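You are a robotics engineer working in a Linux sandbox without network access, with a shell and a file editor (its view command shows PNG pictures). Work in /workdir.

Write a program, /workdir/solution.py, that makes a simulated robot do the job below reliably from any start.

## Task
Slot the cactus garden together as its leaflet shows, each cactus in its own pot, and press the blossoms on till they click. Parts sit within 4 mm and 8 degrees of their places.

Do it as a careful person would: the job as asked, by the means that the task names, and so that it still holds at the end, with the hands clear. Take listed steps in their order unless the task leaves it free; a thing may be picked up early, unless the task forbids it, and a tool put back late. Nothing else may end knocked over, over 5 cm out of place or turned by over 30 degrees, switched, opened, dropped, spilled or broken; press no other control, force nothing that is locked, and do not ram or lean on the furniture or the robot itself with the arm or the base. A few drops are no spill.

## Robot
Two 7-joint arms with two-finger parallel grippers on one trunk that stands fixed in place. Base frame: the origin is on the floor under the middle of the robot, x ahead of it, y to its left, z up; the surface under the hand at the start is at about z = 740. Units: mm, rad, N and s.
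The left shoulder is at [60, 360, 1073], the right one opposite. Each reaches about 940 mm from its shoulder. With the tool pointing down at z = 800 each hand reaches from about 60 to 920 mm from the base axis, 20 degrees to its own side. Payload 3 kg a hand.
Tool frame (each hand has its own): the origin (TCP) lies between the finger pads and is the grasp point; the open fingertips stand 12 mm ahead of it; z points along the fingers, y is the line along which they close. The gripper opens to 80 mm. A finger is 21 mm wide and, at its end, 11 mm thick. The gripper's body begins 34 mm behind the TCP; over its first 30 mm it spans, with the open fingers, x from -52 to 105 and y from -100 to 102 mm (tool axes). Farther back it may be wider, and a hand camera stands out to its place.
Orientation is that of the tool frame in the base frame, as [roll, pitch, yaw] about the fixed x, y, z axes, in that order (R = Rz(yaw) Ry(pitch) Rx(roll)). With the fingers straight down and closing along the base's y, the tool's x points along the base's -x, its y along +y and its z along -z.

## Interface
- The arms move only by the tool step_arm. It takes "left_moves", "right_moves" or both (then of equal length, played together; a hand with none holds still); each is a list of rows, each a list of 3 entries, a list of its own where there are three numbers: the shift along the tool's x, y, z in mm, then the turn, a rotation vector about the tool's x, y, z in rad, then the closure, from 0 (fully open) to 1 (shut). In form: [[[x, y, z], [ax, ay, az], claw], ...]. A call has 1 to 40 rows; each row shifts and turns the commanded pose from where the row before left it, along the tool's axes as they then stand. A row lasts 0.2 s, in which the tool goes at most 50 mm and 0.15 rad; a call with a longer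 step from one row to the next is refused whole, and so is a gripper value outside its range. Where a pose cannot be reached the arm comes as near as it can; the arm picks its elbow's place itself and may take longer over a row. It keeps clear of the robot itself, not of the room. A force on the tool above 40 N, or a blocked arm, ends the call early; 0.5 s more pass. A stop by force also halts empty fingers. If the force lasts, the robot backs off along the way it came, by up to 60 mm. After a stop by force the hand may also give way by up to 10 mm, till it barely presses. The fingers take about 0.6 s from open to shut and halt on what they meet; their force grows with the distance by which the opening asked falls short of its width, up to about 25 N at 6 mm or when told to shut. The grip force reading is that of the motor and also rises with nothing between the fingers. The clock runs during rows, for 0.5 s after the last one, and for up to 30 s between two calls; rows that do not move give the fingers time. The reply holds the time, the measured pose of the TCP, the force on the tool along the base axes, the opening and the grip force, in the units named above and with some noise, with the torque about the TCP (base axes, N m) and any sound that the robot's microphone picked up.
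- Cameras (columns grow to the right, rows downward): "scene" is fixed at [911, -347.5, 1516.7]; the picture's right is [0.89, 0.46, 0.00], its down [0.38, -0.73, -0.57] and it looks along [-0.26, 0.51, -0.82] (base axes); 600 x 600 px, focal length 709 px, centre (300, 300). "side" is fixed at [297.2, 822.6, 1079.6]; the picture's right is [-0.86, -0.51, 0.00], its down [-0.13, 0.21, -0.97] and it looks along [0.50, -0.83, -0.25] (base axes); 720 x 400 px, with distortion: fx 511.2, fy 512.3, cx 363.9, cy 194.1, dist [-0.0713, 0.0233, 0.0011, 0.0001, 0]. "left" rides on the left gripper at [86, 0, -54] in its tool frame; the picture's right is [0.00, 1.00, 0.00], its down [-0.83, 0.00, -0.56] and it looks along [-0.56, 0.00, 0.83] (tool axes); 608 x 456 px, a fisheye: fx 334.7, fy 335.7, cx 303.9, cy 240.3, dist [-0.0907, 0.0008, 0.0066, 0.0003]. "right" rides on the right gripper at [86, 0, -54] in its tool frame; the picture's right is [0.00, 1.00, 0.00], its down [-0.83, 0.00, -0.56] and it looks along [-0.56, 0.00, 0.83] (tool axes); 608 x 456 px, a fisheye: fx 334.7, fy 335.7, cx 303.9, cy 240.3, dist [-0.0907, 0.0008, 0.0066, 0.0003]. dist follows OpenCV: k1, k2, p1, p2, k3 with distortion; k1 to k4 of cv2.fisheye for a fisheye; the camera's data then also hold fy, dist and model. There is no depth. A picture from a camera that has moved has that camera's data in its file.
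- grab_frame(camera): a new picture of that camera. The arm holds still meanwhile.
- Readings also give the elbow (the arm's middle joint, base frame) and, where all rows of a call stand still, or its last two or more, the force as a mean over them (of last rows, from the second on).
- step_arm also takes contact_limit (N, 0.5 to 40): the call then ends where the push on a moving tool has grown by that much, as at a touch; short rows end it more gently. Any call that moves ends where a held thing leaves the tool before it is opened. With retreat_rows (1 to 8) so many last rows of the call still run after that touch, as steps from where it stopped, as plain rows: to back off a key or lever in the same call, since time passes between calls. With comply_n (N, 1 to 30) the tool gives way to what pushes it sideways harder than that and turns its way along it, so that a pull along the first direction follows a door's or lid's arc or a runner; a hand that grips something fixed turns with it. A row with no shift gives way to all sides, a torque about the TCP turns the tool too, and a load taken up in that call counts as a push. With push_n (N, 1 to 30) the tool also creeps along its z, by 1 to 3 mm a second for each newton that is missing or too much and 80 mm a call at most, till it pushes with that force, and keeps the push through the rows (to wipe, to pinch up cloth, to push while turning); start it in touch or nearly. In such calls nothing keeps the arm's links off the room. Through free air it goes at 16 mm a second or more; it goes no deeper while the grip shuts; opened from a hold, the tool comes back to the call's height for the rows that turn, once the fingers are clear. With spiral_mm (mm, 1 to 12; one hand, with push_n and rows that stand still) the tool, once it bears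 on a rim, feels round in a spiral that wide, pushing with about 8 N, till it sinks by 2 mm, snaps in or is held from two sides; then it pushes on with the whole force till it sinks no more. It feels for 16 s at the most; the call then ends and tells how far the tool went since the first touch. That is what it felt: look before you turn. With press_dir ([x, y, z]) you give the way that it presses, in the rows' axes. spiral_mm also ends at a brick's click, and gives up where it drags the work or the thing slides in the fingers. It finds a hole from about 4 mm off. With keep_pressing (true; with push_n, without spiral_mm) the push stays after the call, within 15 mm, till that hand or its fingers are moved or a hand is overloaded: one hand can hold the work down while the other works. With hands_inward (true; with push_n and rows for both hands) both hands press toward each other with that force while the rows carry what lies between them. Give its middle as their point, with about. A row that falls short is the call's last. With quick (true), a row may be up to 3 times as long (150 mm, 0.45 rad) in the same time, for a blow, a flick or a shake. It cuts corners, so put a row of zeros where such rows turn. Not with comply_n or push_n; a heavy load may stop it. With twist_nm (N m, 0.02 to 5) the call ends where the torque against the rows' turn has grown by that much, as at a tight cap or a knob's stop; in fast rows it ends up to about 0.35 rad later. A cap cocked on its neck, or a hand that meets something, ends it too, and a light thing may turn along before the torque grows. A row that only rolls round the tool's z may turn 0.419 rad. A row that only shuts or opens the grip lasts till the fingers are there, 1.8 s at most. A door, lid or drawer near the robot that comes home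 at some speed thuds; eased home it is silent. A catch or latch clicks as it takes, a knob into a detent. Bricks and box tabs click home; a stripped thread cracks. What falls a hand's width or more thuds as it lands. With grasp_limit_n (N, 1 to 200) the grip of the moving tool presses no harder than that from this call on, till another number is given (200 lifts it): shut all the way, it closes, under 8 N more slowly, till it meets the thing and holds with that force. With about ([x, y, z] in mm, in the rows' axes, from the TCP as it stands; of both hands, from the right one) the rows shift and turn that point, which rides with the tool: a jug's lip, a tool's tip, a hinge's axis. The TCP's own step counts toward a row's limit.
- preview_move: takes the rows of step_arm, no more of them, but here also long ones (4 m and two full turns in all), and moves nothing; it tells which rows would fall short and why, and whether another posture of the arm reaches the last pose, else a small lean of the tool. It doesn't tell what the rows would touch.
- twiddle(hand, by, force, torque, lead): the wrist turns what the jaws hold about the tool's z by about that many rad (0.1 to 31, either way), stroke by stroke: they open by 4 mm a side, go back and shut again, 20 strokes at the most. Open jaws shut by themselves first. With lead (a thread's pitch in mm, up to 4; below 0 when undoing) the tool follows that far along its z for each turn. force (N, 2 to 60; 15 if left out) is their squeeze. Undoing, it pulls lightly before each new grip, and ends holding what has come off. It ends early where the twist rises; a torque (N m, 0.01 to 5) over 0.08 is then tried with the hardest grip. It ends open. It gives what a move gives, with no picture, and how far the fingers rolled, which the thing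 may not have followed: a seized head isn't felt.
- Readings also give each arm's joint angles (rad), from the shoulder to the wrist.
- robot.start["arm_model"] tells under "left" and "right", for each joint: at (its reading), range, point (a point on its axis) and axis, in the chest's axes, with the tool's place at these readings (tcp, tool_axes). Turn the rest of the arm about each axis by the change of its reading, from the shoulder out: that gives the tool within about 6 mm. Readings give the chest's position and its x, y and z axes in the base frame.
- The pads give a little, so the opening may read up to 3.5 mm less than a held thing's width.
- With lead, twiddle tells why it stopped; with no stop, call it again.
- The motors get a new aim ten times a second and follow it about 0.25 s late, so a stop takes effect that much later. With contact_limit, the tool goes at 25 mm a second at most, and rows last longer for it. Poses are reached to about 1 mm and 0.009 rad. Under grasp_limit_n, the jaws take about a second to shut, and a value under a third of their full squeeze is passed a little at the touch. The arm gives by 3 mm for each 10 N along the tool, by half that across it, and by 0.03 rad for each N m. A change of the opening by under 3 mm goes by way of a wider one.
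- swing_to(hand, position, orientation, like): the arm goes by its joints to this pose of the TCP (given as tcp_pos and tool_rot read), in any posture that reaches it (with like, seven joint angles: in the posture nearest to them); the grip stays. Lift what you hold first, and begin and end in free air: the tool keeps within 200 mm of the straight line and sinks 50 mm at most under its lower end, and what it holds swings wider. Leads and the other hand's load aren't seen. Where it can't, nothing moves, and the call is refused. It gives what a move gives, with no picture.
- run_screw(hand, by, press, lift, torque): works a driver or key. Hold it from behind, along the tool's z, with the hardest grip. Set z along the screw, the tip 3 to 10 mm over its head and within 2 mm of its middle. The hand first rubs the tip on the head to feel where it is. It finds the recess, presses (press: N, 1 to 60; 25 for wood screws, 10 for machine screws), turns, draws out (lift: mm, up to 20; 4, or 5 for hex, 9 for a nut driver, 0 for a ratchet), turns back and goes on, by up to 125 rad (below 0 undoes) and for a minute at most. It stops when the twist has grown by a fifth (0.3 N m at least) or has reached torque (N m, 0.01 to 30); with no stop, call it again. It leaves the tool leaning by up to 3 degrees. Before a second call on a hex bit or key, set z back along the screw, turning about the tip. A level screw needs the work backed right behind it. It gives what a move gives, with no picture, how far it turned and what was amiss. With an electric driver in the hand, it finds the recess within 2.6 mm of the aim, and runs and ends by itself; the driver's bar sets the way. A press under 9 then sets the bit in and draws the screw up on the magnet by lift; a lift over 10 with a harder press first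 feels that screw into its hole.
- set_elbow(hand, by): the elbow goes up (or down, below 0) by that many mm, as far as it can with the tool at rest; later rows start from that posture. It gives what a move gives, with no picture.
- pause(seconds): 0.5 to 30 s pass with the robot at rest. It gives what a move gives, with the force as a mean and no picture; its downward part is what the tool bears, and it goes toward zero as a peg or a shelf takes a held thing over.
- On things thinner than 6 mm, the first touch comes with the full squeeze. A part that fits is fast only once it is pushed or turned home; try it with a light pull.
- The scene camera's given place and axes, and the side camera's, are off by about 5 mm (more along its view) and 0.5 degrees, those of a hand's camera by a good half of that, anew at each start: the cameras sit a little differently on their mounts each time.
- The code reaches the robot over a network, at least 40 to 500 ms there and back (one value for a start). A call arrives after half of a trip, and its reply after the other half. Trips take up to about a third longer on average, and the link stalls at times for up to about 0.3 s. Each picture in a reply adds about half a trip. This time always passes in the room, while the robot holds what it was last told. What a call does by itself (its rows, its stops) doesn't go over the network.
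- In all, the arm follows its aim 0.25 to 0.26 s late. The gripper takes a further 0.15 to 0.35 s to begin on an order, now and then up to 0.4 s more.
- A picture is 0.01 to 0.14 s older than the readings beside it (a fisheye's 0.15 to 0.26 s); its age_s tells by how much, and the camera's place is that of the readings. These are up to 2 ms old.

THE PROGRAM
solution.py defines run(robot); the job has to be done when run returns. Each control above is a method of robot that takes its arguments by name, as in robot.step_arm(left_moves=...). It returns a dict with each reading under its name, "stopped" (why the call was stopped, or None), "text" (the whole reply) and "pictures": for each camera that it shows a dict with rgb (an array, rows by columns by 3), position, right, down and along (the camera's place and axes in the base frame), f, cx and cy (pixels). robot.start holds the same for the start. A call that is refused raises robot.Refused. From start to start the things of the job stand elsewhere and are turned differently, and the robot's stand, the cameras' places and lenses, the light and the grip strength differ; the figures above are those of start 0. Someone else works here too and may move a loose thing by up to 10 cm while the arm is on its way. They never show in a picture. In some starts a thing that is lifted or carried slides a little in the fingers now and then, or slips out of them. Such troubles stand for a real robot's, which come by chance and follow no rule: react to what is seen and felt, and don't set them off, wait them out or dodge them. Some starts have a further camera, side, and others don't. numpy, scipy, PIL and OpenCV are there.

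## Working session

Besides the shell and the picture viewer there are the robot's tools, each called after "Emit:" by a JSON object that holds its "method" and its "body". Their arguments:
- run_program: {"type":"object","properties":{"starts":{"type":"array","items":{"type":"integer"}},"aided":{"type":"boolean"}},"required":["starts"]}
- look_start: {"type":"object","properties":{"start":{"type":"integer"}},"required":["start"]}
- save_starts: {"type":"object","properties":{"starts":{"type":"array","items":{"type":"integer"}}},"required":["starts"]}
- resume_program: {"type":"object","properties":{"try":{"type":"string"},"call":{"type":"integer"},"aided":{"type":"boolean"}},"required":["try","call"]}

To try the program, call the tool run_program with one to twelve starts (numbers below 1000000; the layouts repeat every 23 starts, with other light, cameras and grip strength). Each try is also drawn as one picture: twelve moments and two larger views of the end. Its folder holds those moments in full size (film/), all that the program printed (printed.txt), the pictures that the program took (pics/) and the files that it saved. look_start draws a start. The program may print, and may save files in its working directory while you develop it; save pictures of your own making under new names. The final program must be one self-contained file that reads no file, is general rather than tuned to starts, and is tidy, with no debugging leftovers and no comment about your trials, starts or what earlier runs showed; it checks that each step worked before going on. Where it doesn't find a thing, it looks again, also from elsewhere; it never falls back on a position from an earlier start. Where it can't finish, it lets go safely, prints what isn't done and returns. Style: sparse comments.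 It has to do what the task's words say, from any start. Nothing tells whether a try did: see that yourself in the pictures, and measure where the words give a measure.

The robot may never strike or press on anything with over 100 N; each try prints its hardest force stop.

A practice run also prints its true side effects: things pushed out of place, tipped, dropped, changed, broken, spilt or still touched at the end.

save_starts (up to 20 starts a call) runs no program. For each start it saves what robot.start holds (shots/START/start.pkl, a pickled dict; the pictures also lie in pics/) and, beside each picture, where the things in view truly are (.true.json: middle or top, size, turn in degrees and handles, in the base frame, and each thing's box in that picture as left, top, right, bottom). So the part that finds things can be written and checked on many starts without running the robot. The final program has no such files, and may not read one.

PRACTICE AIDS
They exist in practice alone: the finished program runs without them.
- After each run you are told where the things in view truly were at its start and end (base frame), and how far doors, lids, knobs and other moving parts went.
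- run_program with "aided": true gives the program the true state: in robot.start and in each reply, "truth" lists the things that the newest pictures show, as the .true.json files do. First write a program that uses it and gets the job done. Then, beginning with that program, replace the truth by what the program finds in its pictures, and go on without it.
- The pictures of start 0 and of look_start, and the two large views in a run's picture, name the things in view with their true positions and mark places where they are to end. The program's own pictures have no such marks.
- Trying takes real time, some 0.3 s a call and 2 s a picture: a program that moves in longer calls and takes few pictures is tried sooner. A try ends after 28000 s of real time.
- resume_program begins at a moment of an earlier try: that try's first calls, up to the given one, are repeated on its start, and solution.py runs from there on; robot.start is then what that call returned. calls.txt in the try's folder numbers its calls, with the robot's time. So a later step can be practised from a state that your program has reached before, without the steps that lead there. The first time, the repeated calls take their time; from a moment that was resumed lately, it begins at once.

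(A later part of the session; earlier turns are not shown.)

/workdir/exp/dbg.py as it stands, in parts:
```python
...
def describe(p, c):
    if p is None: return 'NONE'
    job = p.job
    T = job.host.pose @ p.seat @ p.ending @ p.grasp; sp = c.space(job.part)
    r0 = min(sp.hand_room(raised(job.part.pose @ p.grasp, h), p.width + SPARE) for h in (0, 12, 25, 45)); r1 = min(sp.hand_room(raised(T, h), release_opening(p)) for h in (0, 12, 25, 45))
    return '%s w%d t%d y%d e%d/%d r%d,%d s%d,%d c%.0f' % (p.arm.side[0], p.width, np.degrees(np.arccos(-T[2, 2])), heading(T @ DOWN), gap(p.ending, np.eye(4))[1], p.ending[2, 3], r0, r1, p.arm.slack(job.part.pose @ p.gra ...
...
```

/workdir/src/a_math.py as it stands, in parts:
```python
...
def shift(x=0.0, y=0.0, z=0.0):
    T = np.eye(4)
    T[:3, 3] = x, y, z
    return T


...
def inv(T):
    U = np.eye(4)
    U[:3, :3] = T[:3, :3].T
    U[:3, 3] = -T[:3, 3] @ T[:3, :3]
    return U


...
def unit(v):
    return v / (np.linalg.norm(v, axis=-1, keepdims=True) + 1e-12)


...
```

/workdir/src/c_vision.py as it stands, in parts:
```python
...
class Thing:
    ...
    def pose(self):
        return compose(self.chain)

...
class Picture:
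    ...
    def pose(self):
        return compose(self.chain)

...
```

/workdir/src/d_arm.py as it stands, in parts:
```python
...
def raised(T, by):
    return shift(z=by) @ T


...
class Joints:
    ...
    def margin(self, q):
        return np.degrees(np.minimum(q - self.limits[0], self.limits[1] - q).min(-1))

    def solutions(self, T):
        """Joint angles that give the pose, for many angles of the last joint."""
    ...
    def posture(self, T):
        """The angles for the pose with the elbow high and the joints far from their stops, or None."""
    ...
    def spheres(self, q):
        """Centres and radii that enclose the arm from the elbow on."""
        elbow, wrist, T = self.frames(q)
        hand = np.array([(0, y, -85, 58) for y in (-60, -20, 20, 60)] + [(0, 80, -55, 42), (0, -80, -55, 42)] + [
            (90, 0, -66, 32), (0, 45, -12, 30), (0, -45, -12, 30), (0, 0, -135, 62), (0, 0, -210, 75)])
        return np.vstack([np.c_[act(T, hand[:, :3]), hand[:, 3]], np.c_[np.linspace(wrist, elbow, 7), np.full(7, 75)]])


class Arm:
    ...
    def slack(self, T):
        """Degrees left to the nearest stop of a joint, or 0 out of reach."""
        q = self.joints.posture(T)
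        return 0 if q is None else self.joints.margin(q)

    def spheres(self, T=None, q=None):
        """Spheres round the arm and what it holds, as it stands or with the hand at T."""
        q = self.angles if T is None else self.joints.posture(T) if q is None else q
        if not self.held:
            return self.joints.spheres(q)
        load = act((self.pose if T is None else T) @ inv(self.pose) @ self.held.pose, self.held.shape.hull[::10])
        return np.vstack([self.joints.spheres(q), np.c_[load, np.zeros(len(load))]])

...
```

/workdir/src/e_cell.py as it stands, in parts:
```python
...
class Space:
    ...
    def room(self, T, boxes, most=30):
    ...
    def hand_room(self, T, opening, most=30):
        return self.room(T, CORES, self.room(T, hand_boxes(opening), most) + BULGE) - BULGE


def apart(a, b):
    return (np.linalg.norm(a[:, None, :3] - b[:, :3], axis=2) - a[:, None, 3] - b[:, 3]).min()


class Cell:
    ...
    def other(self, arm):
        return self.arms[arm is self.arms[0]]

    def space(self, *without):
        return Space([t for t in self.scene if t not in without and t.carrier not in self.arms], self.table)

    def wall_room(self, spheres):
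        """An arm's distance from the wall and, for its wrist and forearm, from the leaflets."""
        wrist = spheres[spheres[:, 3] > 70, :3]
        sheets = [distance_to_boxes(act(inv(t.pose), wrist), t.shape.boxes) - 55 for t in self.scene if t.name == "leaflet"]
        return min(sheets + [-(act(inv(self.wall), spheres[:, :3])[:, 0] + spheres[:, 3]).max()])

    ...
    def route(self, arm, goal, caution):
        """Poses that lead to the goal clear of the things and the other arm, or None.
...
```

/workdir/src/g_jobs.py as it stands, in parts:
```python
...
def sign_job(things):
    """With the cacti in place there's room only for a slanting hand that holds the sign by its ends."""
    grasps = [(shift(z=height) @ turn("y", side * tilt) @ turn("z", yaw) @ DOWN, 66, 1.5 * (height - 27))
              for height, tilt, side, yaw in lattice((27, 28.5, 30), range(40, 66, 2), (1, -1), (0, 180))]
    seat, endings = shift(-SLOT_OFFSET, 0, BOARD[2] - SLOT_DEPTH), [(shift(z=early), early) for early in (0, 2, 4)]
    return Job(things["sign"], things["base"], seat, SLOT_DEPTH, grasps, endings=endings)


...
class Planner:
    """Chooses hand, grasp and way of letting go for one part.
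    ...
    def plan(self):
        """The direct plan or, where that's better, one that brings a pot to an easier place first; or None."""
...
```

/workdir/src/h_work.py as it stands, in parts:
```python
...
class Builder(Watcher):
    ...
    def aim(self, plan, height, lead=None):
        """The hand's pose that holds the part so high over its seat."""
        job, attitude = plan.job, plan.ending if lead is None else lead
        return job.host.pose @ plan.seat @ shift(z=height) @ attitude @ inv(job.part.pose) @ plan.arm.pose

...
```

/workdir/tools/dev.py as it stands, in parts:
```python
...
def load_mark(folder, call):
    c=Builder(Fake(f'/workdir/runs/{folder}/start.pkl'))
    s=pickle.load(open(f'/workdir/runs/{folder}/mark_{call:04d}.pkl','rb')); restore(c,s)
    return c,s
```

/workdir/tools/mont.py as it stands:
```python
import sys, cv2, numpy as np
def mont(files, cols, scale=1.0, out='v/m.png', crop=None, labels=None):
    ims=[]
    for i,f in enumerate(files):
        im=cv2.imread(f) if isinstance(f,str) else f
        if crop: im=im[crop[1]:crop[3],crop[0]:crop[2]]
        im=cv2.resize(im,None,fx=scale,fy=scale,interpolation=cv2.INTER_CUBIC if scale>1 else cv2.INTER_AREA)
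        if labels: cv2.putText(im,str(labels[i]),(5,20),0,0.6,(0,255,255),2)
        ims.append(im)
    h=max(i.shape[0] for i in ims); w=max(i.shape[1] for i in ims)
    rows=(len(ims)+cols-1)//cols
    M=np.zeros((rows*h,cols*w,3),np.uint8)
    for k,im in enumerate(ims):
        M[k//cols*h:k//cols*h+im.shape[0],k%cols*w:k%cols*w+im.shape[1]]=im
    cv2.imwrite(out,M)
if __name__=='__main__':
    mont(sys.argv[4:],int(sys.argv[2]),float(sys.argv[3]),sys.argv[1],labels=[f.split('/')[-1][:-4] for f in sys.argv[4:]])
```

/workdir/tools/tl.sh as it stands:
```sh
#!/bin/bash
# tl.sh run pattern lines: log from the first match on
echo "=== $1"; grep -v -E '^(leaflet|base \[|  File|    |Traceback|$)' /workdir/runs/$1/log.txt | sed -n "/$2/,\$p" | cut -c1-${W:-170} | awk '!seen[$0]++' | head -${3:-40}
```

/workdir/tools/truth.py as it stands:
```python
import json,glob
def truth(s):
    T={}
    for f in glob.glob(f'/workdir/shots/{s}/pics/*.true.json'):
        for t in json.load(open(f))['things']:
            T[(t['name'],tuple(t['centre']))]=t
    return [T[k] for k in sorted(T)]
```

```bash
cd /workdir && cat tools/offline.py; cat tools/dev.py | head -60; ls runs/029_start2 | head -80; grep -n -A1 '^64[0-9] ' runs/029_start2/replies.txt | cut -c1-600
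```

```text
exec(open('/workdir/tools/dev.py').read())
def fake_cell(n, cls=None):
    c=(cls or Builder)(Fake(f'/workdir/shots/{n}/start.pkl')); T={}
    for t in truth(n): T.setdefault(t['name'],[]).append(t)
    def P(t):
        lean=t['tilt']
        return shift(*t['centre'])@turn('z',t['yaw']+90)@turn('y',lean if 'pegged tall' in t['name'] else 0)@shift(z=-t['size'][2]/2)
    for name in ['base','fence','sign']+[k+' '+x for k in ('broad','pegged') for x in CACTI]+[x+' pot' for x in POCKETS]:
        if true_name(name) in T: c.things[name]=Thing(name,shape_for(name),P(T[true_name(name)][0]))
        else: print('missing',name)
    sh=blossom_shape()
    for i,t in enumerate(T['pink blossom']): c.things['blossom %d'%i]=Thing('blossom %d'%i,sh,P(t)@turn('z',-90))
    c.things['fence block']=Thing('fence block',shape_for('fence block'),c.things['fence'].pose@shift(z=-6))
    c.things['broad rack']=Thing('broad rack',shape_for('broad rack'),c.things['broad paddle'].pose@shift(-25,0,-4))
    c.things['pegged rack']=Thing('pegged rack',shape_for('pegged rack'),c.things['pegged paddle'].pose@turn('z',-90)@shift(-50,0,-4))
    pics=[c.picture(a,c.robot.start['pictures'][a.side]) for a in c.arms]
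    c.find_leaflets(pics,c.things['base'])
    if n!=10:
        y=c.things['leaflet'].pose[1,3]; y=min((-15,35,85,135),key=lambda a:abs(a-y))
        c.things.setdefault('other leaflet',Thing('leaflet',leaflet_shape())); c.things.setdefault('other kit',Thing('other kit',neighbour_shape()))
        for i,k in enumerate(('leaflet','other leaflet')): c.things[k].put(shift(851,y-640*i,744)@turn('y',-60))
        c.wall=shift(1046,0,744); c.things['other kit'].put(shift(851,y-640,740))
    return c
import sys, json, glob, pickle, time
sys.path.insert(0,'/workdir/tools')
import numpy as np, cv2
np.set_printoptions(precision=2, suppress=True, linewidth=200)
for f in sorted(glob.glob('/workdir/src/*.py')):
    exec(compile(open(f).read(), f, 'exec'))
from mont import mont
import cam as camtool
from truth import truth
def cam_pose(d):
    T=np.eye(4); T[:3,:4]=np.column_stack([d['right'],d['down'],d['along'],d['position']])
    u,_,v=np.linalg.svd(T[:3,:3]); T[:3,:3]=u@v
    return T
def overlay(pic, things, scene, scale=3, crop=None, gain=1.5, reach=3):
    im=np.clip(pic.data['rgb'][:,:,::-1].astype(np.float32)*gain,0,255).astype(np.uint8)
    im=cv2.resize(im,None,fx=scale,fy=scale,interpolation=cv2.INTER_CUBIC)
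    alluv=[]
    for s in sightings([pic],things,scene,reach):
        f,v=s.match(np.zeros(s.count),1.0)
        alluv.append(s.uv)
        for uv,val in zip(s.uv,v):
            c=(0,255,0) if val>0.35 else (0,255,255) if val>0.12 else (0,0,255)
            cv2.circle(im,tuple(np.rint(((uv+0.5)*scale-0.5)*16).astype(int)),16 if scale>1.5 else 8,c,-1,cv2.LINE_AA,4)
    if crop=='auto' and alluv:
        a=np.vstack(alluv); crop=(max(0,int(a[:,0].min())-15),max(0,int(a[:,1].min())-15),int(a[:,0].max())+15,int(a[:,1].max())+15)
    if crop and crop!='auto': im=im[int(crop[1]*scale):int(crop[3]*scale),int(crop[0]*scale):int(crop[2]*scale)]
    return im
exec(open('/workdir/exp/dbg.py').read())
class Fake:
    Refused=Exception
    def __init__(s,f):
        s.start=pickle.load(open(f,'rb')); s.start.setdefault('arm_model',pickle.load(open('/workdir/runs/017_start0/start.pkl','rb'))['arm_model'])
def load_fit(folder, call):
    c=Builder(Fake(f'/workdir/runs/{folder}/start.pkl'))
    s=pickle.load(open(f'/workdir/runs/{folder}/fit_{call:04d}.pkl','rb')); restore(c,s)
    pics=[Picture(p['data'],[c.arms[p['arm']].link if p['now'] else link_from(p['hand']),c.arms[p['arm']].mount],c.arms[p['arm']].white,[(T, b if len(b) < 13 else np.delete(b, 4, 0)) for T, b in p['hands']]) for p in s['pics']]
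    return c,pics
def load_mark(folder, call):
    c=Builder(Fake(f'/workdir/runs/{folder}/start.pkl'))
    s=pickle.load(open(f'/workdir/runs/{folder}/mark_{call:04d}.pkl','rb')); restore(c,s)
    return c,s
calls.txt
film
film.png
fit_0036.pkl
fit_0039.pkl
fit_0042.pkl
fit_0047.pkl
fit_0050.pkl
fit_0055.pkl
fit_0067.pkl
fit_0071.pkl
fit_0079.pkl
fit_0085.pkl
fit_0088.pkl
fit_0093.pkl
fit_0097.pkl
fit_0100.pkl
fit_0112.pkl
fit_0116.pkl
fit_0124.pkl
fit_0128.pkl
fit_0132.pkl
fit_0145.pkl
fit_0149.pkl
fit_0157.pkl
fit_0163.pkl
fit_0167.pkl
fit_0180.pkl
fit_0184.pkl
fit_0203.pkl
fit_0207.pkl
fit_0232.pkl
fit_0236.pkl
fit_0244.pkl
fit_0250.pkl
fit_0254.pkl
fit_0266.pkl
fit_0270.pkl
fit_0280.pkl
fit_0286.pkl
fit_0290.pkl
fit_0301.pkl
fit_0305.pkl
fit_0313.pkl
fit_0318.pkl
fit_0322.pkl
fit_0334.pkl
fit_0338.pkl
fit_0346.pkl
fit_0350.pkl
fit_0353.pkl
fit_0365.pkl
fit_0369.pkl
fit_0377.pkl
fit_0381.pkl
fit_0384.pkl
fit_0396.pkl
fit_0400.pkl
fit_0408.pkl
fit_0413.pkl
fit_0417.pkl
fit_0428.pkl
fit_0432.pkl
fit_0440.pkl
fit_0445.pkl
fit_0448.pkl
fit_0459.pkl
fit_0463.pkl
fit_0467.pkl
fit_0475.pkl
fit_0479.pkl
fit_0482.pkl
fit_0493.pkl
fit_0497.pkl
fit_0505.pkl
fit_0510.pkl
fit_0513.pkl
fit_0525.pkl
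fit_0529.pkl
fit_0537.pkl
1271:640 grab_frame  n=0 {'camera': 'right'}
1272-   taken
1273:641 step_arm R n=1 {}
1274-   t: 1124.0 | left_tcp_pos: [452.9, 428.2, 1223.8] | left_tool_rot: [-3.141, 0.001, -2.968] | left_force: [0.1, -1.1, 0.6] | left_mean force: [-0.01, 0.17, -0.01] | left_torque: [0.01, -0.02, 0.01] | left_gripper_width: 13.5 | left_finger_force: 0.0 | left_joint angles: [-0.166, -0.501, -0.007, 2.178, -0.002, 1.463, 0.002] | left_elbow: [-19.4, 345.8, 1390.8] | right_tcp_pos: [551.5, 220.6, 832.0] | right_tool_rot: [-3.131, 0.624, -3.135] | right_force: [0.5, 0.7, -0.5] | right_mean force: [-0.02, -0.09, -0.12] | right_torque: [-0.03, 0.01, 0.0] | right_gripper_width: 75.6 | right_finger
1275:642 swing_to  n=0 {'hand': 'right', 'position': [607.207535507544, 224.3763902814884, 836.8996835345367], 'orientation': [-3.1415163369038206, -0.9287292454758114, -0.11173583704331236], 'like': [1.1053394317953593, 1.007676726661304, -0.27539006935940635, 1.30981426417592, -1.0712488383291252, 0.6698060127980254, -1.2025249246231153]}
1276-   t: 1128.6 | left_tcp_pos: [452.9, 428.2, 1223.8] | left_tool_rot: [-3.141, 0.001, -2.968] | left_force: [0.4, -0.8, -0.2] | left_torque: [-0.02, -0.01, 0.03] | left_gripper_width: 13.5 | left_finger_force: 0.1 | left_joint angles: [-0.166, -0.501, -0.007, 2.178, -0.002, 1.463, 0.002] | left_elbow: [-19.4, 345.8, 1390.8] | right_tcp_pos: [606.5, 224.1, 836.3] | right_tool_rot: [3.141, -0.925, -0.113] | right_force: [0.3, 0.1, 0.0] | right_torque: [-0.01, 0.02, 0.01] | right_gripper_width: 75.6 | right_finger_force: 0.1 | right_joint angles: [1.084, 1.0, -0.243, 1.309, -1.101, 0.684, -1.
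1277:643 grab_frame  n=0 {'camera': 'right'}
1278-   taken
1279:644 step_arm R n=4 {}
1280-   t: 1130.7 | left_tcp_pos: [452.9, 428.2, 1223.8] | left_tool_rot: [-3.141, 0.001, -2.968] | left_force: [0.5, -0.8, -0.6] | left_mean force: [-0.32, 0.11, 0.23] | left_torque: [-0.01, 0.02, 0.0] | left_gripper_width: 13.5 | left_finger_force: 0.0 | left_joint angles: [-0.166, -0.501, -0.007, 2.178, -0.002, 1.463, 0.002] | left_elbow: [-19.4, 345.8, 1390.8] | right_tcp_pos: [608.1, 224.0, 811.2] | right_tool_rot: [3.138, -0.919, -0.117] | right_force: [-0.1, -0.1, 0.1] | right_mean force: [0.13, -0.03, -0.19] | right_torque: [-0.02, 0.04, 0.0] | right_gripper_width: 75.6 | right_finger_
1281:645 step_arm R n=6 {'contact_limit': 6}
1282-   t: 1132.5 | left_tcp_pos: [452.8, 428.2, 1223.9] | left_tool_rot: [-3.141, 0.001, -2.968] | left_force: [-1.2, 0.9, 0.7] | left_torque: [-0.03, 0.0, 0.01] | left_gripper_width: 13.5 | left_finger_force: 0.0 | left_joint angles: [-0.166, -0.501, -0.007, 2.178, -0.002, 1.463, 0.002] | left_elbow: [-19.4, 345.8, 1390.8] | right_tcp_pos: [607.3, 224.7, 781.5] | right_tool_rot: [3.136, -0.921, -0.118] | right_force: [0.2, 0.0, 1.1] | right_torque: [0.02, 0.01, 0.0] | right_gripper_width: 75.6 | right_finger_force: 0.0 | right_joint angles: [1.075, 1.126, -0.241, 1.218, -1.098, 0.679, -1.157
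1283:646 step_arm R n=2 {}
1284-   t: 1133.5 | left_tcp_pos: [452.9, 428.2, 1223.8] | left_tool_rot: [-3.141, 0.001, -2.968] | left_force: [0.0, -0.3, 1.5] | left_torque: [0.01, -0.01, -0.01] | left_gripper_width: 13.5 | left_finger_force: 0.1 | left_joint angles: [-0.166, -0.501, -0.007, 2.178, -0.002, 1.463, 0.002] | left_elbow: [-19.4, 345.8, 1390.8] | right_tcp_pos: [607.1, 224.9, 781.6] | right_tool_rot: [3.136, -0.918, -0.117] | right_force: [-0.6, 1.0, 1.1] | right_torque: [0.05, 0.01, -0.02] | right_gripper_width: 75.6 | right_finger_force: 0.0 | right_joint angles: [1.075, 1.126, -0.241, 1.218, -1.098, 0.679, -
1285:647 step_arm R n=1 {}
1286-   t: 1135.2 | left_tcp_pos: [452.9, 428.2, 1223.8] | left_tool_rot: [-3.141, 0.001, -2.968] | left_force: [-0.1, 1.0, 0.6] | left_mean force: [0.19, -0.04, 0.08] | left_torque: [0.01, -0.02, 0.0] | left_gripper_width: 13.5 | left_finger_force: 0.0 | left_joint angles: [-0.166, -0.501, -0.007, 2.178, -0.002, 1.463, 0.002] | left_elbow: [-19.4, 345.8, 1390.8] | right_tcp_pos: [607.1, 224.9, 781.6] | right_tool_rot: [3.136, -0.918, -0.117] | right_force: [-0.9, 0.9, -0.3] | right_mean force: [0.0, -0.18, -0.05] | right_torque: [-0.02, 0.02, 0.0] | right_gripper_width: 64.8 | right_finger_fo
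1287:648 step_arm R n=6 {'contact_limit': 10}
1288-   t: 1137.0 | left_tcp_pos: [452.9, 428.2, 1223.8] | left_tool_rot: [-3.141, 0.001, -2.968] | left_force: [0.0, -0.2, 0.2] | left_torque: [0.0, -0.03, 0.01] | left_gripper_width: 13.5 | left_finger_force: 0.1 | left_joint angles: [-0.166, -0.501, -0.007, 2.178, -0.002, 1.463, 0.002] | left_elbow: [-19.4, 345.8, 1390.8] | right_tcp_pos: [607.8, 224.0, 807.6] | right_tool_rot: [3.135, -0.919, -0.119] | right_force: [-1.0, -0.2, -1.2] | right_torque: [0.0, -0.01, -0.02] | right_gripper_width: 64.8 | right_finger_force: 24.1 | right_joint angles: [1.075, 1.068, -0.236, 1.26, -1.094, 0.686, -
1289:649 step_arm R n=4 {}
1290-   t: 1138.4 | left_tcp_pos: [452.9, 428.2, 1223.8] | left_tool_rot: [-3.141, 0.001, -2.968] | left_force: [0.2, -0.1, 0.1] | left_mean force: [-0.01, 0.07, -0.3] | left_torque: [0.01, -0.03, 0.04] | left_gripper_width: 13.5 | left_finger_force: 0.0 | left_joint angles: [-0.166, -0.501, -0.007, 2.178, -0.002, 1.463, 0.002] | left_elbow: [-19.4, 345.8, 1390.8] | right_tcp_pos: [606.3, 226.4, 830.7] | right_tool_rot: [3.138, -0.917, -0.116] | right_force: [0.1, -0.6, -0.1] | right_mean force: [0.05, -0.18, 0.48] | right_torque: [0.02, -0.01, 0.01] | right_gripper_width: 64.8 | right_finger_
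```

```bash
cd /workdir && export OMP_NUM_THREADS=1 OPENBLAS_NUM_THREADS=1 && cat > /tmp/t1.py <<'E'
exec(open('/workdir/tools/dev.py').read())
c,s=load_mark('029_start2',649)
job=sign_job(c.things)
p=Planner(c,job).plan()
arm=p.arm
print(describe(p,c))
goal=c.aim(p,p.entry+25)
print('start',arm.pose[:3,3],np.degrees(arm.angles),'\ngoal',goal[:3,3],np.degrees(arm.joints.posture(goal)), arm.slack(goal))
sp=c.space(); oth=c.other(arm).spheres()
grip=inv(arm.pose)@arm.held.pose
def m(T,q=None):
    own=arm.spheres(T,q)
    return np.array([sp.hand_room(T,arm.width), sp.room(raised(T@grip,-10),arm.held.shape.boxes), apart(own,oth), c.wall_room(own)])
print(m(arm.pose,arm.angles), m(goal))
for h in (0,20,40,60,100,150,200):
    print(h, arm.slack(raised(goal,h)), m(raised(goal,h)) if arm.slack(raised(goal,h)) else None, '|', arm.slack(raised(arm.pose,h)), m(raised(arm.pose,h)))
def drawn(T, pull, rise):
    return shift(*unit((arm.shoulder - T[:3, 3]) * (1, 1, 0)) * pull) @ raised(T, max(0, rise))
for pull in (40,80,180):
  for h in (0,60,130):
    T=drawn(goal,pull,h); print(pull,h,arm.slack(T), m(T) if arm.slack(T) else None)
print(c.things['base'].pose[:3,3], c.things['leaflet'].pose[:3,3])
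t=time.time(); print(c.route(arm,goal,0), time.time()-t)
E
python /tmp/t1.py
```

```text
r w65 t52 y-179 e0/0 r30,4 s36,16 c5
start [606.83 224.78 831.75] [-61.71  58.1   13.12  74.03  62.4   40.11  68.98] 
goal [659.94   1.15 810.66] [-77.98  63.75  41.38 109.2  -38.87 -15.56 154.61] 17.442605046544834
[ 30.    29.78 204.1  406.77] [ 18.17  15.01 356.42 351.32]
0 17.442605046544834 [ 18.17  15.01 356.42 351.32] | 36.88641318287845 [ 30.    29.78 205.72 405.93]
20 18.491336590380925 [ 26.19  12.45 350.35 351.32] | 38.35942972632078 [ 30.    30.   188.07 405.93]
40 19.669849905348247 [ 25.73   8.58 345.01 351.32] | 39.58725304341054 [ 30.    30.   170.74 405.93]
60 57.177536111837384 [ 30.     8.47 332.3  351.32] | 40.58389435220632 [ 30.    30.   153.79 405.93]
100 57.603930150855945 [ 30.    18.19 308.57 351.32] | 41.460116308079364 [ 30.    30.   121.39 405.93]
150 53.83630219963787 [ 30.    30.   282.57 351.32] | 42.19779129665279 [ 30.    30.    84.7  405.93]
200 55.06870350573295 [ 30.    30.   261.42 351.32] | 41.63783751060068 [ 30.    30.    44.94 405.93]
40 0 12.444347410725474 [ 30.    14.61 344.3  382.59]
40 60 51.88550247232961 [ 30.    30.   347.91 385.51]
40 130 54.91374919162465 [ 30.    30.   309.51 385.51]
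80 0 40.84657596801548 [ 30.    15.23 396.8  397.86]
80 60 47.21753585005549 [ 30.    30.   366.34 419.7 ]
80 130 49.5159015224172 [ 30.    30.   329.52 419.7 ]
180 0 33.56753051913843 [ 30.    30.   433.14 471.16]
180 60 34.26905317617258 [ 30.    30.   420.57 501.74]
180 130 31.83877635503761 [ 30.    30.   379.02 505.18]
[704.3    1.38 739.89] [851.05  -9.41 743.57]
None 4.867053508758545
```

```bash
cd /workdir && export OMP_NUM_THREADS=1 OPENBLAS_NUM_THREADS=1 && cat >> /tmp/t1.py <<'E'
print(np.degrees(arm.joints.limits))
for h in (-35,-25,0,20,40,60,100):
    T=raised(goal,h); q=arm.joints.solutions(inv(arm.joints.root)@T); q=q[(arm.joints.margin(q)>2)&(np.abs(q[:,2])<1.2)]
    print(h,np.degrees(arm.joints.posture(T)).round(), len(q))
    if h in (-25,0,): print(np.c_[np.degrees(q),arm.joints.margin(q)][::3].round())
E
python /tmp/t1.py | tail -n +21
```

```text
[704.3    1.38 739.89] [851.05  -9.41 743.57]
None 5.086822032928467
[[-164.    -99.   -164.     37.24 -164.    -33.   -119.  ]
 [ 164.     99.    164.    174.    164.    179.    209.  ]]
-35 [-77.  69.  41. 107. -37. -17. 150.] 205
-25 [-77.  67.  41. 107. -37. -16. 151.] 204
[[ -84.   79.   69.  101.   62.  -19.   43.   14.]
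 [ -84.   78.   67.  102.   58.  -18.   47.   15.]
 [ -84.   77.   66.  104.   54.  -18.   52.   15.]
 [ -84.   76.   65.  105.   50.  -17.   57.   16.]
 [ -83.   76.   64.  106.   45.  -17.   62.   16.]
 [ -83.   75.   63.  107.   41.  -17.   67.   16.]
 [ -83.   74.   62.  108.   36.  -16.   72.   17.]
 [ -83.   74.   60.  108.   32.  -16.   77.   17.]
 [ -83.   73.   59.  109.   27.  -16.   82.   17.]
 [ -83.   72.   58.  110.   23.  -16.   87.   17.]
 [ -82.   72.   57.  110.   18.  -16.   92.   17.]
 [ -82.   71.   56.  111.   14.  -16.   97.   17.]
 [ -82.   71.   54.  111.    9.  -16.  102.   17.]
 [ -81.   70.   53.  111.    4.  -16.  107.   17.]
 [ -81.   70.   52.  111.   -0.  -16.  112.   17.]
 [ -81.   70.   50.  111.   -5.  -16.  117.   17.]
 [ -80.   69.   49.  111.  -10.  -16.  122.   17.]
 [ -80.   69.   47.  110.  -14.  -16.  127.   17.]
 [ -79.   68.   46.  110.  -19.  -16.  132.   17.]
 [ -79.   68.   45.  110.  -24.  -16.  136.   17.]
 [ -78.   68.   43.  109.  -28.  -16.  141.   17.]
 [ -78.   67.   42.  108.  -33.  -16.  146.   17.]
 [ -77.   67.   41.  107.  -37.  -16.  151.   17.]
 [ -76.   67.   39.  107.  -42.  -17.  156.   16.]
 [ -76.   67.   38.  106.  -46.  -17.  161.   16.]
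 [ -75.   66.   36.  104.  -50.  -17.  166.   16.]
 [ -74.   66.   35.  103.  -55.  -18.  171.   15.]
 [ -73.   66.   33.  102.  -59.  -18.  176.   15.]
 [ -72.   65.   32.  101.  -62.  -19.  181.   14.]
 [ -70.   65.   29.  100.  -66.  -20.  186.   13.]
 [ -68.   64.   27.   98.  -69.  -22.  191.   11.]
 [ -65.   63.   23.   97.  -71.  -24.  196.    9.]
 [ -61.   62.   19.   95.  -72.  -27.  201.    6.]
 [ -56.   61.   12.   94.  -72.  -30.  206.    3.]
 [ -78.   73.   43.   83. -136.  -10. -112.    7.]
 [ -77.   73.   44.   82. -141.  -11. -107.   12.]
 [ -77.   73.   44.   81. -146.  -11. -103.   16.]
 [ -77.   73.   45.   80. -151.  -11.  -98.   13.]
 [ -77.   73.   46.   79. -156.  -11.  -93.    8.]
 [ -76.   73.   46.   79. -161.  -11.  -88.    3.]
 [ -77.   74.   55.   79.  157.  -11.  -46.    7.]
 [ -77.   73.   55.   80.  152.  -11.  -42.   12.]
 [ -77.   73.   56.   81.  147.  -11.  -37.   17.]
 [ -77.   73.   57.   82.  143.  -11.  -32.   21.]
 [ -77.   73.   57.   83.  138.  -11.  -27.   22.]
 [ -77.   72.   58.   84.  133.  -10.  -22.   23.]
 [ -77.   72.   58.   85.  129.  -10.  -17.   23.]
 [ -77.   71.   58.   86.  125.   -9.  -12.   24.]
 [ -77.   70.   58.   87.  121.   -9.   -7.   24.]
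 [ -76.   69.   57.   89.  117.   -8.   -2.   25.]
 [ -76.   68.   56.   90.  113.   -6.    3.   27.]
 [ -75.   66.   54.   92.  111.   -5.    8.   28.]
 [ -73.   63.   51.   93.  109.   -2.   13.   31.]
 [ -70.   60.   46.   94.  108.    2.   18.   35.]
 [ -65.   56.   40.   96.  108.    6.   23.   39.]
 [ -58.   51.   31.   97.  110.   12.   28.   45.]
 [ -49.   48.   19.   99.  112.   18.   33.   51.]
 [ -37.   46.    6.  100.  115.   25.   38.   49.]
 [ -25.   46.   -9.  101.  118.   32.   43.   46.]
 [ -13.   48.  -23.  102.  122.   39.   47.   42.]
 [  -2.   52.  -35.  104.  126.   46.   52.   38.]
 [   6.   58.  -45.  105.  130.   52.   57.   34.]
 [  13.   64.  -53.  106.  135.   58.   62.   29.]
 [  18.   71.  -60.  107.  139.   63.   67.   25.]
 [  22.   78.  -65.  108.  144.   67.   72.   20.]
 [ -98.   96.   66.   98. -111.   15.  193.    3.]
 [ -94.   89.   61.   96. -109.    9.  197.   10.]
 [ -91.   84.   56.   95. -108.    4.  202.    7.]]
0 [-78.  64.  41. 109. -39. -16. 155.] 205
[[ -84.   75.   69.  102.   66.  -18.   43.   15.]
 [ -84.   74.   67.  104.   62.  -17.   47.   16.]
 [ -84.   73.   66.  105.   58.  -17.   52.   16.]
 [ -84.   72.   65.  106.   53.  -16.   57.   17.]
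 [ -84.   71.   64.  107.   49.  -16.   62.   17.]
 [ -83.   71.   63.  108.   44.  -16.   67.   17.]
 [ -83.   70.   62.  109.   40.  -16.   72.   17.]
 [ -83.   70.   61.  110.   35.  -15.   77.   18.]
 [ -83.   69.   60.  111.   31.  -15.   82.   18.]
 [ -83.   69.   59.  111.   26.  -15.   87.   18.]
 [ -83.   68.   58.  112.   21.  -15.   92.   18.]
 [ -83.   68.   57.  112.   16.  -15.   97.   18.]
 [ -82.   67.   55.  113.   12.  -15.  102.   18.]
 [ -82.   67.   54.  113.    7.  -15.  107.   18.]
 [ -82.   66.   53.  113.    2.  -15.  112.   18.]
 [ -81.   66.   51.  113.   -3.  -15.  117.   18.]
 [ -81.   66.   50.  113.   -7.  -15.  122.   18.]
 [ -81.   65.   49.  113.  -12.  -15.  127.   18.]
 [ -80.   65.   47.  112.  -17.  -15.  132.   18.]
 [ -80.   65.   46.  112.  -22.  -15.  136.   18.]
 [ -79.   64.   45.  111.  -26.  -15.  141.   18.]
 [ -79.   64.   44.  111.  -31.  -15.  146.   18.]
 [ -78.   64.   42.  110.  -36.  -15.  151.   18.]
 [ -78.   64.   41.  109.  -40.  -16.  156.   17.]
 [ -77.   63.   40.  108.  -45.  -16.  161.   17.]
 [ -77.   63.   38.  107.  -49.  -16.  166.   17.]
 [ -76.   63.   37.  106.  -54.  -16.  171.   17.]
 [ -75.   63.   36.  105.  -58.  -17.  176.   16.]
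 [ -74.   62.   34.  103.  -62.  -17.  181.   16.]
 [ -73.   62.   33.  102.  -66.  -18.  186.   15.]
 [ -71.   62.   31.  101.  -70.  -19.  191.   14.]
 [ -69.   61.   28.   99.  -73.  -21.  196.   12.]
 [ -66.   60.   24.   98.  -75.  -23.  201.    8.]
 [ -61.   59.   18.   97.  -75.  -27.  206.    3.]
 [ -77.   69.   42.   85. -133.  -11. -112.    7.]
 [ -77.   69.   43.   84. -138.  -12. -107.   12.]
 [ -77.   69.   43.   83. -143.  -12. -103.   16.]
 [ -77.   69.   44.   82. -148.  -12.  -98.   16.]
 [ -77.   69.   45.   82. -153.  -12.  -93.   11.]
 [ -76.   70.   46.   81. -158.  -12.  -88.    6.]
 [ -77.   70.   54.   80.  161.  -12.  -48.    3.]
 [ -77.   70.   55.   81.  156.  -12.  -43.    8.]
 [ -77.   70.   56.   82.  151.  -12.  -38.   13.]
 [ -77.   70.   57.   83.  146.  -12.  -33.   18.]
 [ -77.   70.   58.   83.  142.  -12.  -28.   21.]
 [ -78.   70.   58.   84.  137.  -11.  -23.   22.]
 [ -78.   69.   59.   86.  132.  -11.  -18.   22.]
 [ -78.   69.   59.   87.  128.  -11.  -14.   22.]
 [ -78.   68.   60.   88.  123.  -10.   -9.   23.]
 [ -78.   68.   59.   89.  119.  -10.   -4.   23.]
 [ -78.   67.   59.   91.  115.   -9.    1.   24.]
 [ -77.   66.   58.   92.  111.   -8.    6.   25.]
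 [ -76.   64.   57.   93.  108.   -7.   11.   26.]
 [ -75.   62.   54.   95.  106.   -4.   16.   29.]
 [ -72.   58.   50.   96.  105.   -1.   21.   32.]
 [ -67.   54.   43.   98.  105.    4.   26.   37.]
 [ -60.   49.   33.   99.  107.   11.   31.   44.]
 [ -49.   45.   20.  101.  110.   18.   36.   51.]
 [ -36.   42.    4.  102.  113.   25.   41.   51.]
 [ -22.   43.  -12.  103.  117.   33.   46.   47.]
 [  -9.   46.  -27.  104.  121.   40.   51.   43.]
 [   2.   51.  -40.  106.  125.   47.   56.   39.]
 [  10.   57.  -50.  107.  130.   54.   61.   34.]
 [  17.   64.  -58.  108.  134.   60.   66.   30.]
 [  21.   72.  -64.  109.  139.   65.   71.   25.]
 [  25.   79.  -69.  110.  143.   70.   75.   20.]
 [ -97.   89.   64.   99. -107.   12.  196.   10.]
 [ -93.   82.   58.   98. -105.    6.  201.    8.]
 [ -89.   77.   53.   97. -105.    0.  206.    3.]]
20 [-79.  61.  43. 111. -38. -15. 155.] 205
40 [-80.  59.  44. 112. -38. -13. 156.] 213
60 [-35.  35.   4. 106. 107.  24.  49.] 177
100 [-33.  30.   1. 108. 102.  25.  56.] 147
```

```bash
cd /workdir && tools/tl.sh 029_start2 '^fence' 60; W=200 tools/tl.sh 029_start20 'SLIDE' 50
```

```text
=== 029_start2
fence l w5 t0 y-89 e0/0 r13,20 s55,21 c1 
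  agree [0.6]
  agree [0.61]
 pick [ 1.15 -0.05 -0.03  0.08 -0.38 -0.05] [0.59, 0.6]
 width 4.7 5.0 [-1.1  0.4  0.3]
fence l w5 t0 y-89 e0/0 r30,20 s61,21 c1 HELD
refused it found no way there; nothing moved right [ 602.55 -124.31  927.71] [ 424.24 -424.54 1013.74] [339. 279. 219. 161. 109.  65.] [-20.  14.  -6. 133. -29.   9.  43.
  agree [0.55 0.53]
 slip [-0.41  0.06 -0.01  0.07 -0.06  0.18] off [-1.18  0.04 35.53 -0.04  0.03 -0.13] True
  agree [0.53 0.5 ]
 slip [-0.32  0.05 -0.11  0.08  0.01  0.19] off [-0.61  0.24 18.15  2.09  0.09  0.06] True
#186 hover fence t=367 cpu=106
 insert [0. 0.] 10.09 True 
 insert [0.6 0. ] 9.79 True 
 insert [-0.6 -0. ] 6.99 True 
 insert [1.2 0. ] 7.89 True 
 insert [-1.2 -0. ] 9.89 True 
 insert [0.3 0. ] 10.18 True 
 insert [-0.3 -0. ] 9.28 True 
 insert [0.9 0. ] 9.19 True 
 insert [-0.9 -0. ] 9.78 True 
 insert [1.7 0. ] 8.99 True 
 insert [-1.7 -0. ] 8.58 True 
refused it found no way there; nothing moved right [ 603.91 -124.36  923.05] [ 584.43 -139.95  891.71] [88. 79. 74. 70. 66. 60.] [-19.  14.  -7. 133. -29.   9.  43.]
  agree [0.53 0.52]
 slip [ 0.34  0.01 -0.2   0.12 -2.03 -0.05] off [-3.82 -0.62 27.31 -0.04  0.19 -0.02] True
  agree [0.51 0.48]
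 slip [ 0.06  0.07 -0.2   0.01 -1.79 -0.08] off [ 1.08  0.54 18.28  2.38 -0.16  0.27] True
#209 hover fence t=402 cpu=108
 insert [0. 0.] 9.93 True 
 insert [0.6 0. ] 9.63 True 
 insert [-0.6 -0. ] 9.33 True 
 insert [1.2 0. ] 8.93 True 
 insert [-1.2 -0. ] 9.42 True 
 insert [0.3 0. ] 10.53 True 
 insert [-0.3 -0. ] 9.92 True 
 insert [0.9 0. ] 10.73 True 
 insert [-0.9 -0. ] 8.93 True 
 insert [1.7 0. ] 9.73 True 
 insert [-1.7 -0. ] 10.82 True 
TROUBLE the fence won't go in
#222 trouble t=430 cpu=108
fence l w5 t1 y90 e0/0 r30,20 s17,13 c3 HELD
refused it found no way there; nothing moved right [ 604.82 -125.22  927.41] [ 585.47 -140.36  887.38] [91. 83. 78. 70. 59. 46.] [-19.  14.  -6. 133. -29.  10.  43.]
  agree [0.56 0.52]
 slip [ 0.08  0.01  0.06 -0.01 -1.46 -0.01] off [-2.   -0.34 34.86 -1.36 -0.04  0.21] True
  agree [0.53 0.51]
 slip [ 0.13  0.03  0.   -0.04 -1.45 -0.04] off [ 0.59 -0.49 18.91  1.98 -0.11  0.22] True
#238 hover fence t=449 cpu=111
 insert [0. 0.] 0.18 True 
  agree [0.51]
 placed [ 0.03 -0.12  0.01 -0.21 -0.34 -0.16]
#244 fence done t=458 cpu=111
blue pot l w53 t15 y179 e13/5 r2,2 s55,49 c37 
  agree [0.58]
  agree [0.65]
 pick [ 0.31 -0.22  0.41  0.23 -0.3   0.16] [0.57, 0.65]
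 width 52.2 53.0 [ 0.3 -0.5 -0.4]
 in hand 52.2 [ 0.22 -0.07 -0.69 -0.44  0.93 -0.43] [0.62 0.62 0.61 0.31 0.27]
blue pot l w53 t14 y179 e13/5 r30,3 s60,48 c12 HELD
=== 029_start20
blue pot r w0 t14 y-12 e0/0 r18,17 s26,25 c20 SLIDE [  5 -19] 
  agree [0.51]
  agree [0.66]
 pick [ 0.41  0.73  0.28  0.42 -0.37  0.18] [0.5, 0.65]
 touch [-1.47 -0.25 -2.04]
  agree [0.65]
 slid [ 0.88  0.56  0.49 -0.07 -0.07 -1.45] 
blue pot r w53 t15 y0 e13/5 r16,4 s28,35 c14 
cream pot r w53 t14 y-179 e0/0 r10,8 s21,44 c14 @[-36 -96]/0 
  agree [0.68]
  agree [0.75]
 pick [ 0.16 -0.09  0.12 -0.05 -0.23 -0.11] [0.67, 0.74]
 width 51.9 53.0 [-0.7 -0.3 -0.6]
  TRUE SLIDE 59 cream pot [ 2.92 -1.55  0.78] 51.9
 in hand 51.9 [0.39 0.67 0.61 0.51 0.05 1.04] [0.59 0.58 0.58 0.46 0.45]
cream pot r w52 t15 y179 e0/0 r30,7 s25,44 c12 @[-36 -96]/0 HELD
  agree [0.61 0.67]
 slip [ 0.16 -0.07  0.6   0.32  1.62  0.33] off [-0.24 -0.27 23.97 -0.    1.57 -0.57] True
  agree [0.58 0.64]
 slip [ 0.26 -0.09  0.53  0.39  1.68  0.58] off [ 0.05 -1.07  4.81 -0.01  0.11 -0.31] True
#71 hover cream pot t=176 cpu=44
 insert [0. 0.] 0.17 True 
 placed [-0.02  0.19  0.28 -0.12 -0.03  0.  ]
cream pot r w53 t0 y-179 e0/0 r8,5 s52,47 c3 
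orange pot NONE 
blue pot r w53 t15 y0 e13/5 r20,4 s28,35 c14 
fence l w5 t0 y-89 e0/0 r21,20 s58,21 c1 
  agree [0.61]
  agree [0.6]
 pick [ 0.01  0.15 -0.41 -0.11  0.08  0.06] [0.64, 0.57]
 width 4.6 5.0 [-0.8  0.2 -0.9]
fence l w5 t0 y-89 e0/0 r30,21 s63,21 c1 HELD
  agree [0.62 0.62]
 slip [-1.17  0.28 -0.38  0.05  0.06  0.06] off [ 1.04 -0.52 35.77 -0.1   0.06 -0.33] True
  agree [0.61 0.6 ]
 slip [-1.14  0.31 -0.73  0.02  0.03  0.05] off [ 0.04 -0.17 18.05  2.1  -0.07  0.08] True
#105 hover fence t=272 cpu=75
 insert [0. 0.] 0.8 True 
 placed [-0.08 -0.18 -0.06 -0.09 -0.01  0.04]
#111 fence done t=282 cpu=76
blue pot r w53 t15 y0 e13/5 r13,6 s28,35 c14 
  agree [0.58]
 pick [-0.53  0.31 -0.63  0.21  0.14 -0.  ] [0.57, 0.6]
 width 51.9 53.0 [-0.2 -0.3 -0.5]
 in hand 51.9 [ 0.29 -0.3   0.13 -1.02  0.43 -0.71] [0.64 0.64 0.63 0.44 0.34]
blue pot r w52 t16 y0 e13/5 r30,5 s30,37 c8 HELD
  agree [0.64 0.63]
 slip [ 0.1   0.02 -0.04 -0.16  0.17 -0.13] off [-1.08 -0.61 37.13 13.24  0.17  0.37] True
  agree [0.68 0.64]
 slip [ 0.11  0.02 -0.04 -0.23  0.18 -0.27] off [ 0.19 -0.59 16.74 13.22  0.05  0.02] True
```

```bash
cd /workdir && grep -n -B8 -A3 'missed the top' runs/029_start20/log.txt | cut -c1-200; grep -n -B8 -A3 'missed the top' runs/028_start11/log.txt | cut -c1-200; cat runs/029_start2/moves.txt | grep -v FIRST | grep -E 'base|fence' ; cat tools/rp.sh
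```

```text
98- insert [0. 0.] -1.13 True 
99-  agree [0.53]
100- placed [ 0.    0.41 -0.26  0.02  0.53  0.13]
101-orange pot l w0 t33 y-24 e0/0 r14,29 s26,34 c31 SLIDE [-18  30] 
102-  agree [0.55]
103-  agree [0.63]
104- pick [-0.19 -0.1   0.1   0.12 -0.07 -0.14] [0.53, 0.62]
105- touch [-1.31  0.35 -5.19]
106:TROUBLE the fingers missed the top of the orange pot
107-#221 trouble t=556 cpu=157
108-orange pot l w0 t33 y170 e0/0 r12,29 s24,24 c31 SLIDE [-18  30] 
109-  agree [0.54]
110-  agree [0.56]
111- pick [ 0.98 -3.3  -0.1  -0.11 -0.21 -1.48] [0.54, 0.54]
112- touch [-0.96 -0.14 -3.93]
113:TROUBLE the fingers missed the top of the orange pot
114-#237 trouble t=607 cpu=173
115-orange pot l w0 t32 y-32 e0/0 r17,11 s34,37 c31 SLIDE [-9 34] 
116-  agree [0.59]
43- touch [ 0.14  1.19 -1.64]
44-  agree [0.63]
45- slid [-0.42 -1.79 -0.07  0.05 -0.16  0.56] 
46-orange pot l w0 t37 y76 e0/0 r2,6 s20,6 c48 SLIDE [20 -1] 
47-  agree [0.59]
48-  agree [0.65]
49- pick [0.2  0.99 0.61 0.11 0.29 0.17] [0.58, 0.63]
50- touch [ 0.14 -0.18 -5.21]
51:TROUBLE the fingers missed the top of the orange pot
52-#117 trouble t=249 cpu=70
53-orange pot l w53 t7 y2 e0/0 r1,3 s4,43 c74 
54-blue pot l w53 t14 y2 e0/0 r-2,-13 s50,52 c5 
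172 picket fence [601.0, -33.0, 806.0] yaw -88.0 tilt 0
173 picket fence [601.0, -32.0, 831.0] yaw -88.0 tilt 0
174 picket fence [601.0, -32.0, 851.0] yaw -88.0 tilt 0
175 picket fence [748.0, 2.0, 852.0] yaw -89.0 tilt 0
176 picket fence [748.0, 3.0, 816.0] yaw -89.0 tilt 0
181 picket fence [749.0, 2.0, 798.0] yaw -89.0 tilt 2
188 picket fence [751.0, 1.0, 792.0] yaw -90.0 tilt 1
190 picket fence [750.0, 2.0, 788.0] yaw -89.0 tilt 0
196 picket fence [747.0, 2.0, 790.0] yaw -90.0 tilt 0
197 picket fence [750.0, 1.0, 790.0] yaw -90.0 tilt 0
198 picket fence [746.0, 2.0, 790.0] yaw -90.0 tilt 0
199 picket fence [747.0, 2.0, 807.0] yaw -90.0 tilt 0
204 picket fence [751.0, 2.0, 798.0] yaw -89.0 tilt 2
211 picket fence [751.0, 1.0, 790.0] yaw -89.0 tilt 2
221 picket fence [748.0, 0.0, 790.0] yaw -90.0 tilt 0
222 picket fence [749.0, 0.0, 805.0] yaw -90.0 tilt 0
226 picket fence [750.0, 1.0, 851.0] yaw -90.0 tilt 0
228 picket fence [750.0, 1.0, 816.0] yaw 91.0 tilt 1
233 picket fence [749.0, 4.0, 799.0] yaw 91.0 tilt 2
240 picket fence [749.0, 3.0, 780.0] yaw 90.0 tilt 0
#!/bin/bash
# rp.sh run from to: condensed replies
python3 - "$@" <<'PY'
import sys,re
L=open('/workdir/runs/%s/replies.txt'%sys.argv[1]).read().split('\n')
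for h,r in zip(L[::2],L[1::2]):
    n=int(h.split()[0])
    if not int(sys.argv[2])<=n<=int(sys.argv[3]): continue
    side='left' if ' L ' in h or "'hand': 'left'" in h else 'right' if ' R ' in h or "'hand': 'right'" in h else None
    h=re.sub(r"\{'hand.*",side or '',h)
    parts=[p.strip() for p in r.split('|')]
    keep=[p.split(': ',1)[1] for p in parts if side and p.startswith(tuple(side+k for k in ('_tcp','_tool','_force','_gripper','_finger')))]
    print(h,*keep,*[p[:230] for p in parts if not p.startswith(('left','right','t:','chest','taken','truth'))])
PY
```

```bash
cd /workdir && tools/rp.sh 029_start2 186 210; grep -h -A12 'hover fence' runs/02[89]*/log.txt | grep -E 'insert|hover' | awk '{print $1,$2,$3,$4,$5,$6}' | head -80
```

```text
186 step_arm L n=2 {} [750.4, 1.2, 805.0] [-3.14, -0.034, 1.58] [0.0, -0.3, -1.1] 4.7 23.6
187 preview_move L n=2 {} every row is in reach
188 step_arm L n=20 {'contact_limit': 4} [750.3, 1.8, 798.9] [-3.14, -0.027, 1.577] [-0.4, 0.1, 0.1] 4.7 24.3 stopped in row 8 (left hand): the force on the tool changed by as much as was asked; the commanded pose now lies on the row's line, as far along as the tool got
189 step_arm L n=19 {'contact_limit': 4} [750.3, 1.3, 798.6] [-3.14, -0.027, 1.586] [-0.2, 0.5, 0.5] 4.7 24.0 stopped in row 11 (left hand): the force on the tool changed by as much as was asked; the commanded pose now lies on the row's line, as far along as the tool got
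190 step_arm L n=19 {'contact_limit': 4} [750.5, 1.4, 795.8] [-3.14, -0.027, 1.582] [0.5, 1.3, 0.3] 4.7 24.0 stopped in row 10 (left hand): the force on the tool changed by as much as was asked; the commanded pose now lies on the row's line, as far along as the tool got
191 step_arm L n=17 {'contact_limit': 4} [750.6, 1.0, 796.7] [-3.14, -0.03, 1.581] [-0.1, 0.1, 1.1] 4.7 24.3 stopped in row 8 (left hand): the force on the tool changed by as much as was asked; the commanded pose now lies on the row's line, as far along as the tool got
192 step_arm L n=17 {'contact_limit': 4} [750.4, 1.1, 798.7] [-3.141, -0.025, 1.582] [0.1, 0.1, 0.8] 4.7 23.8 stopped in row 8 (left hand): the force on the tool changed by as much as was asked; the commanded pose now lies on the row's line, as far along as the tool got
193 step_arm L n=19 {'contact_limit': 4} [748.8, 0.8, 799.0] [-3.139, -0.025, 1.58] [0.0, 0.3, -0.2] 4.7 24.2 stopped in row 9 (left hand): the force on the tool changed by as much as was asked; the commanded pose now lies on the row's line, as far along as the tool got
194 step_arm L n=19 {'contact_limit': 4} [746.9, 1.8, 798.1] [-3.137, -0.025, 1.578] [-0.4, 0.2, -0.5] 4.7 23.7 stopped in row 9 (left hand): the force on the tool changed by as much as was asked; the commanded pose now lies on the row's line, as far along as the tool got
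195 step_arm L n=19 {'contact_limit': 4} [750.4, 0.6, 798.0] [-3.141, -0.03, 1.578] [-0.1, 0.6, 0.7] 4.7 24.4 stopped in row 9 (left hand): the force on the tool changed by as much as was asked; the commanded pose now lies on the row's line, as far along as the tool got
196 step_arm L n=19 {'contact_limit': 4} [746.5, 0.5, 798.6] [-3.141, -0.028, 1.578] [1.1, -0.3, 1.1] 4.7 23.5 stopped in row 9 (left hand): the force on the tool changed by as much as was asked; the commanded pose now lies on the row's line, as far along as the tool got
197 step_arm L n=19 {'contact_limit': 4} [750.6, 0.8, 797.8] [-3.141, -0.03, 1.578] [-1.0, 0.8, -0.1] 4.7 24.0 stopped in row 9 (left hand): the force on the tool changed by as much as was asked; the commanded pose now lies on the row's line, as far along as the tool got
198 step_arm L n=18 {'contact_limit': 4} [746.9, 1.2, 797.4] [-3.141, -0.03, 1.578] [0.0, 0.8, 0.0] 4.7 23.7 stopped in row 8 (left hand): the force on the tool changed by as much as was asked; the commanded pose now lies on the row's line, as far along as the tool got
199 step_arm L n=4 {} [745.9, 2.4, 815.5] [-3.141, -0.03, 1.578] [0.7, 0.0, -0.7] 4.7 23.7
201 swing_to  n=0 right [585.9, -140.4, 888.0] [-3.137, 0.619, -2.447] [-1.0, 0.4, -0.2] 61.0 0.0
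202 grab_frame  n=0 {'camera': 'left'}
203 grab_frame  n=0 {'camera': 'right'}
204 step_arm L n=1 {'contact_limit': 8} [752.1, 1.2, 805.8] [3.137, -0.07, 1.583] [-0.4, -0.7, 0.1] 4.7 24.6
205 step_arm L n=2 {} [752.0, 1.3, 805.7] [3.137, -0.07, 1.583] [0.4, 0.8, -1.3] 4.7 24.1
206 grab_frame  n=0 {'camera': 'left'}
207 grab_frame  n=0 {'camera': 'right'}
208 step_arm L n=1 {'contact_limit': 8} [749.9, 1.8, 805.1] [3.141, -0.06, 1.583] [-1.0, -0.6, -0.7] 4.7 24.2
209 step_arm L n=2 {} [749.9, 1.9, 805.1] [3.141, -0.06, 1.583] [0.6, -0.5, 0.2] 4.7 24.3
210 preview_move L n=2 {} every row is in reach
#148 hover fence t=310 cpu=85 
insert [0. 0.] 2.7 True 
insert [0.6 0. ] 0.6 False
#99 hover fence t=179 cpu=59 
insert [0. 0.] 4.03 True 
insert [0.6 0. ] 0.23 True
#130 hover fence t=302 cpu=72 
insert [0. 0.] 2.74 True 
insert [0.6 0. ] -0.76 True
#98 hover fence t=193 cpu=59 
insert [0. 0.] 12.13 True 
insert [0.6 0. ] -0.57 True
#131 hover fence t=265 cpu=79 
insert [0. 0.] 11.12 True 
insert [0.6 0. ] 0.62 True
#111 hover fence t=268 cpu=73 
insert [0. 0.] 0.53 True 
#92 hover fence t=228 cpu=91 
insert [0. 0.] 14.26 True 
insert [0.6 0. ] 10.36 True
insert [-0.6 -0. ] 0.36 True
#122 hover fence t=293 cpu=79 
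insert [0. 0.] 13.16 True 
insert [0.6 0. ] 12.86 True
insert [-0.6 -0. ] -0.54 True
#186 hover fence t=367 cpu=106 
insert [0. 0.] 10.09 True 
insert [0.6 0. ] 9.79 True
insert [-0.6 -0. ] 6.99 True
insert [1.2 0. ] 7.89 True
insert [-1.2 -0. ] 9.89 True
insert [0.3 0. ] 10.18 True
insert [-0.3 -0. ] 9.28 True
insert [0.9 0. ] 9.19 True
insert [-0.9 -0. ] 9.78 True
insert [1.7 0. ] 8.99 True
insert [-1.7 -0. ] 8.58 True
#209 hover fence t=402 cpu=108 
insert [0. 0.] 9.93 True 
insert [0.6 0. ] 9.63 True
insert [-0.6 -0. ] 9.33 True
insert [1.2 0. ] 8.93 True
insert [-1.2 -0. ] 9.42 True
insert [0.3 0. ] 10.53 True
insert [-0.3 -0. ] 9.92 True
insert [0.9 0. ] 10.73 True
insert [-0.9 -0. ] 8.93 True
insert [1.7 0. ] 9.73 True
insert [-1.7 -0. ] 10.82 True
#238 hover fence t=449 cpu=111 
insert [0. 0.] 0.18 True 
#105 hover fence t=272 cpu=75 
insert [0. 0.] 0.8 True 
#135 hover fence t=284 cpu=70 
insert [0. 0.] 12.04 True 
insert [0.6 0. ] 12.44 True
insert [-0.6 -0. ] 12.34 True
insert [1.2 0. ] 11.44 True
insert [-1.2 -0. ] -0.55 True
```

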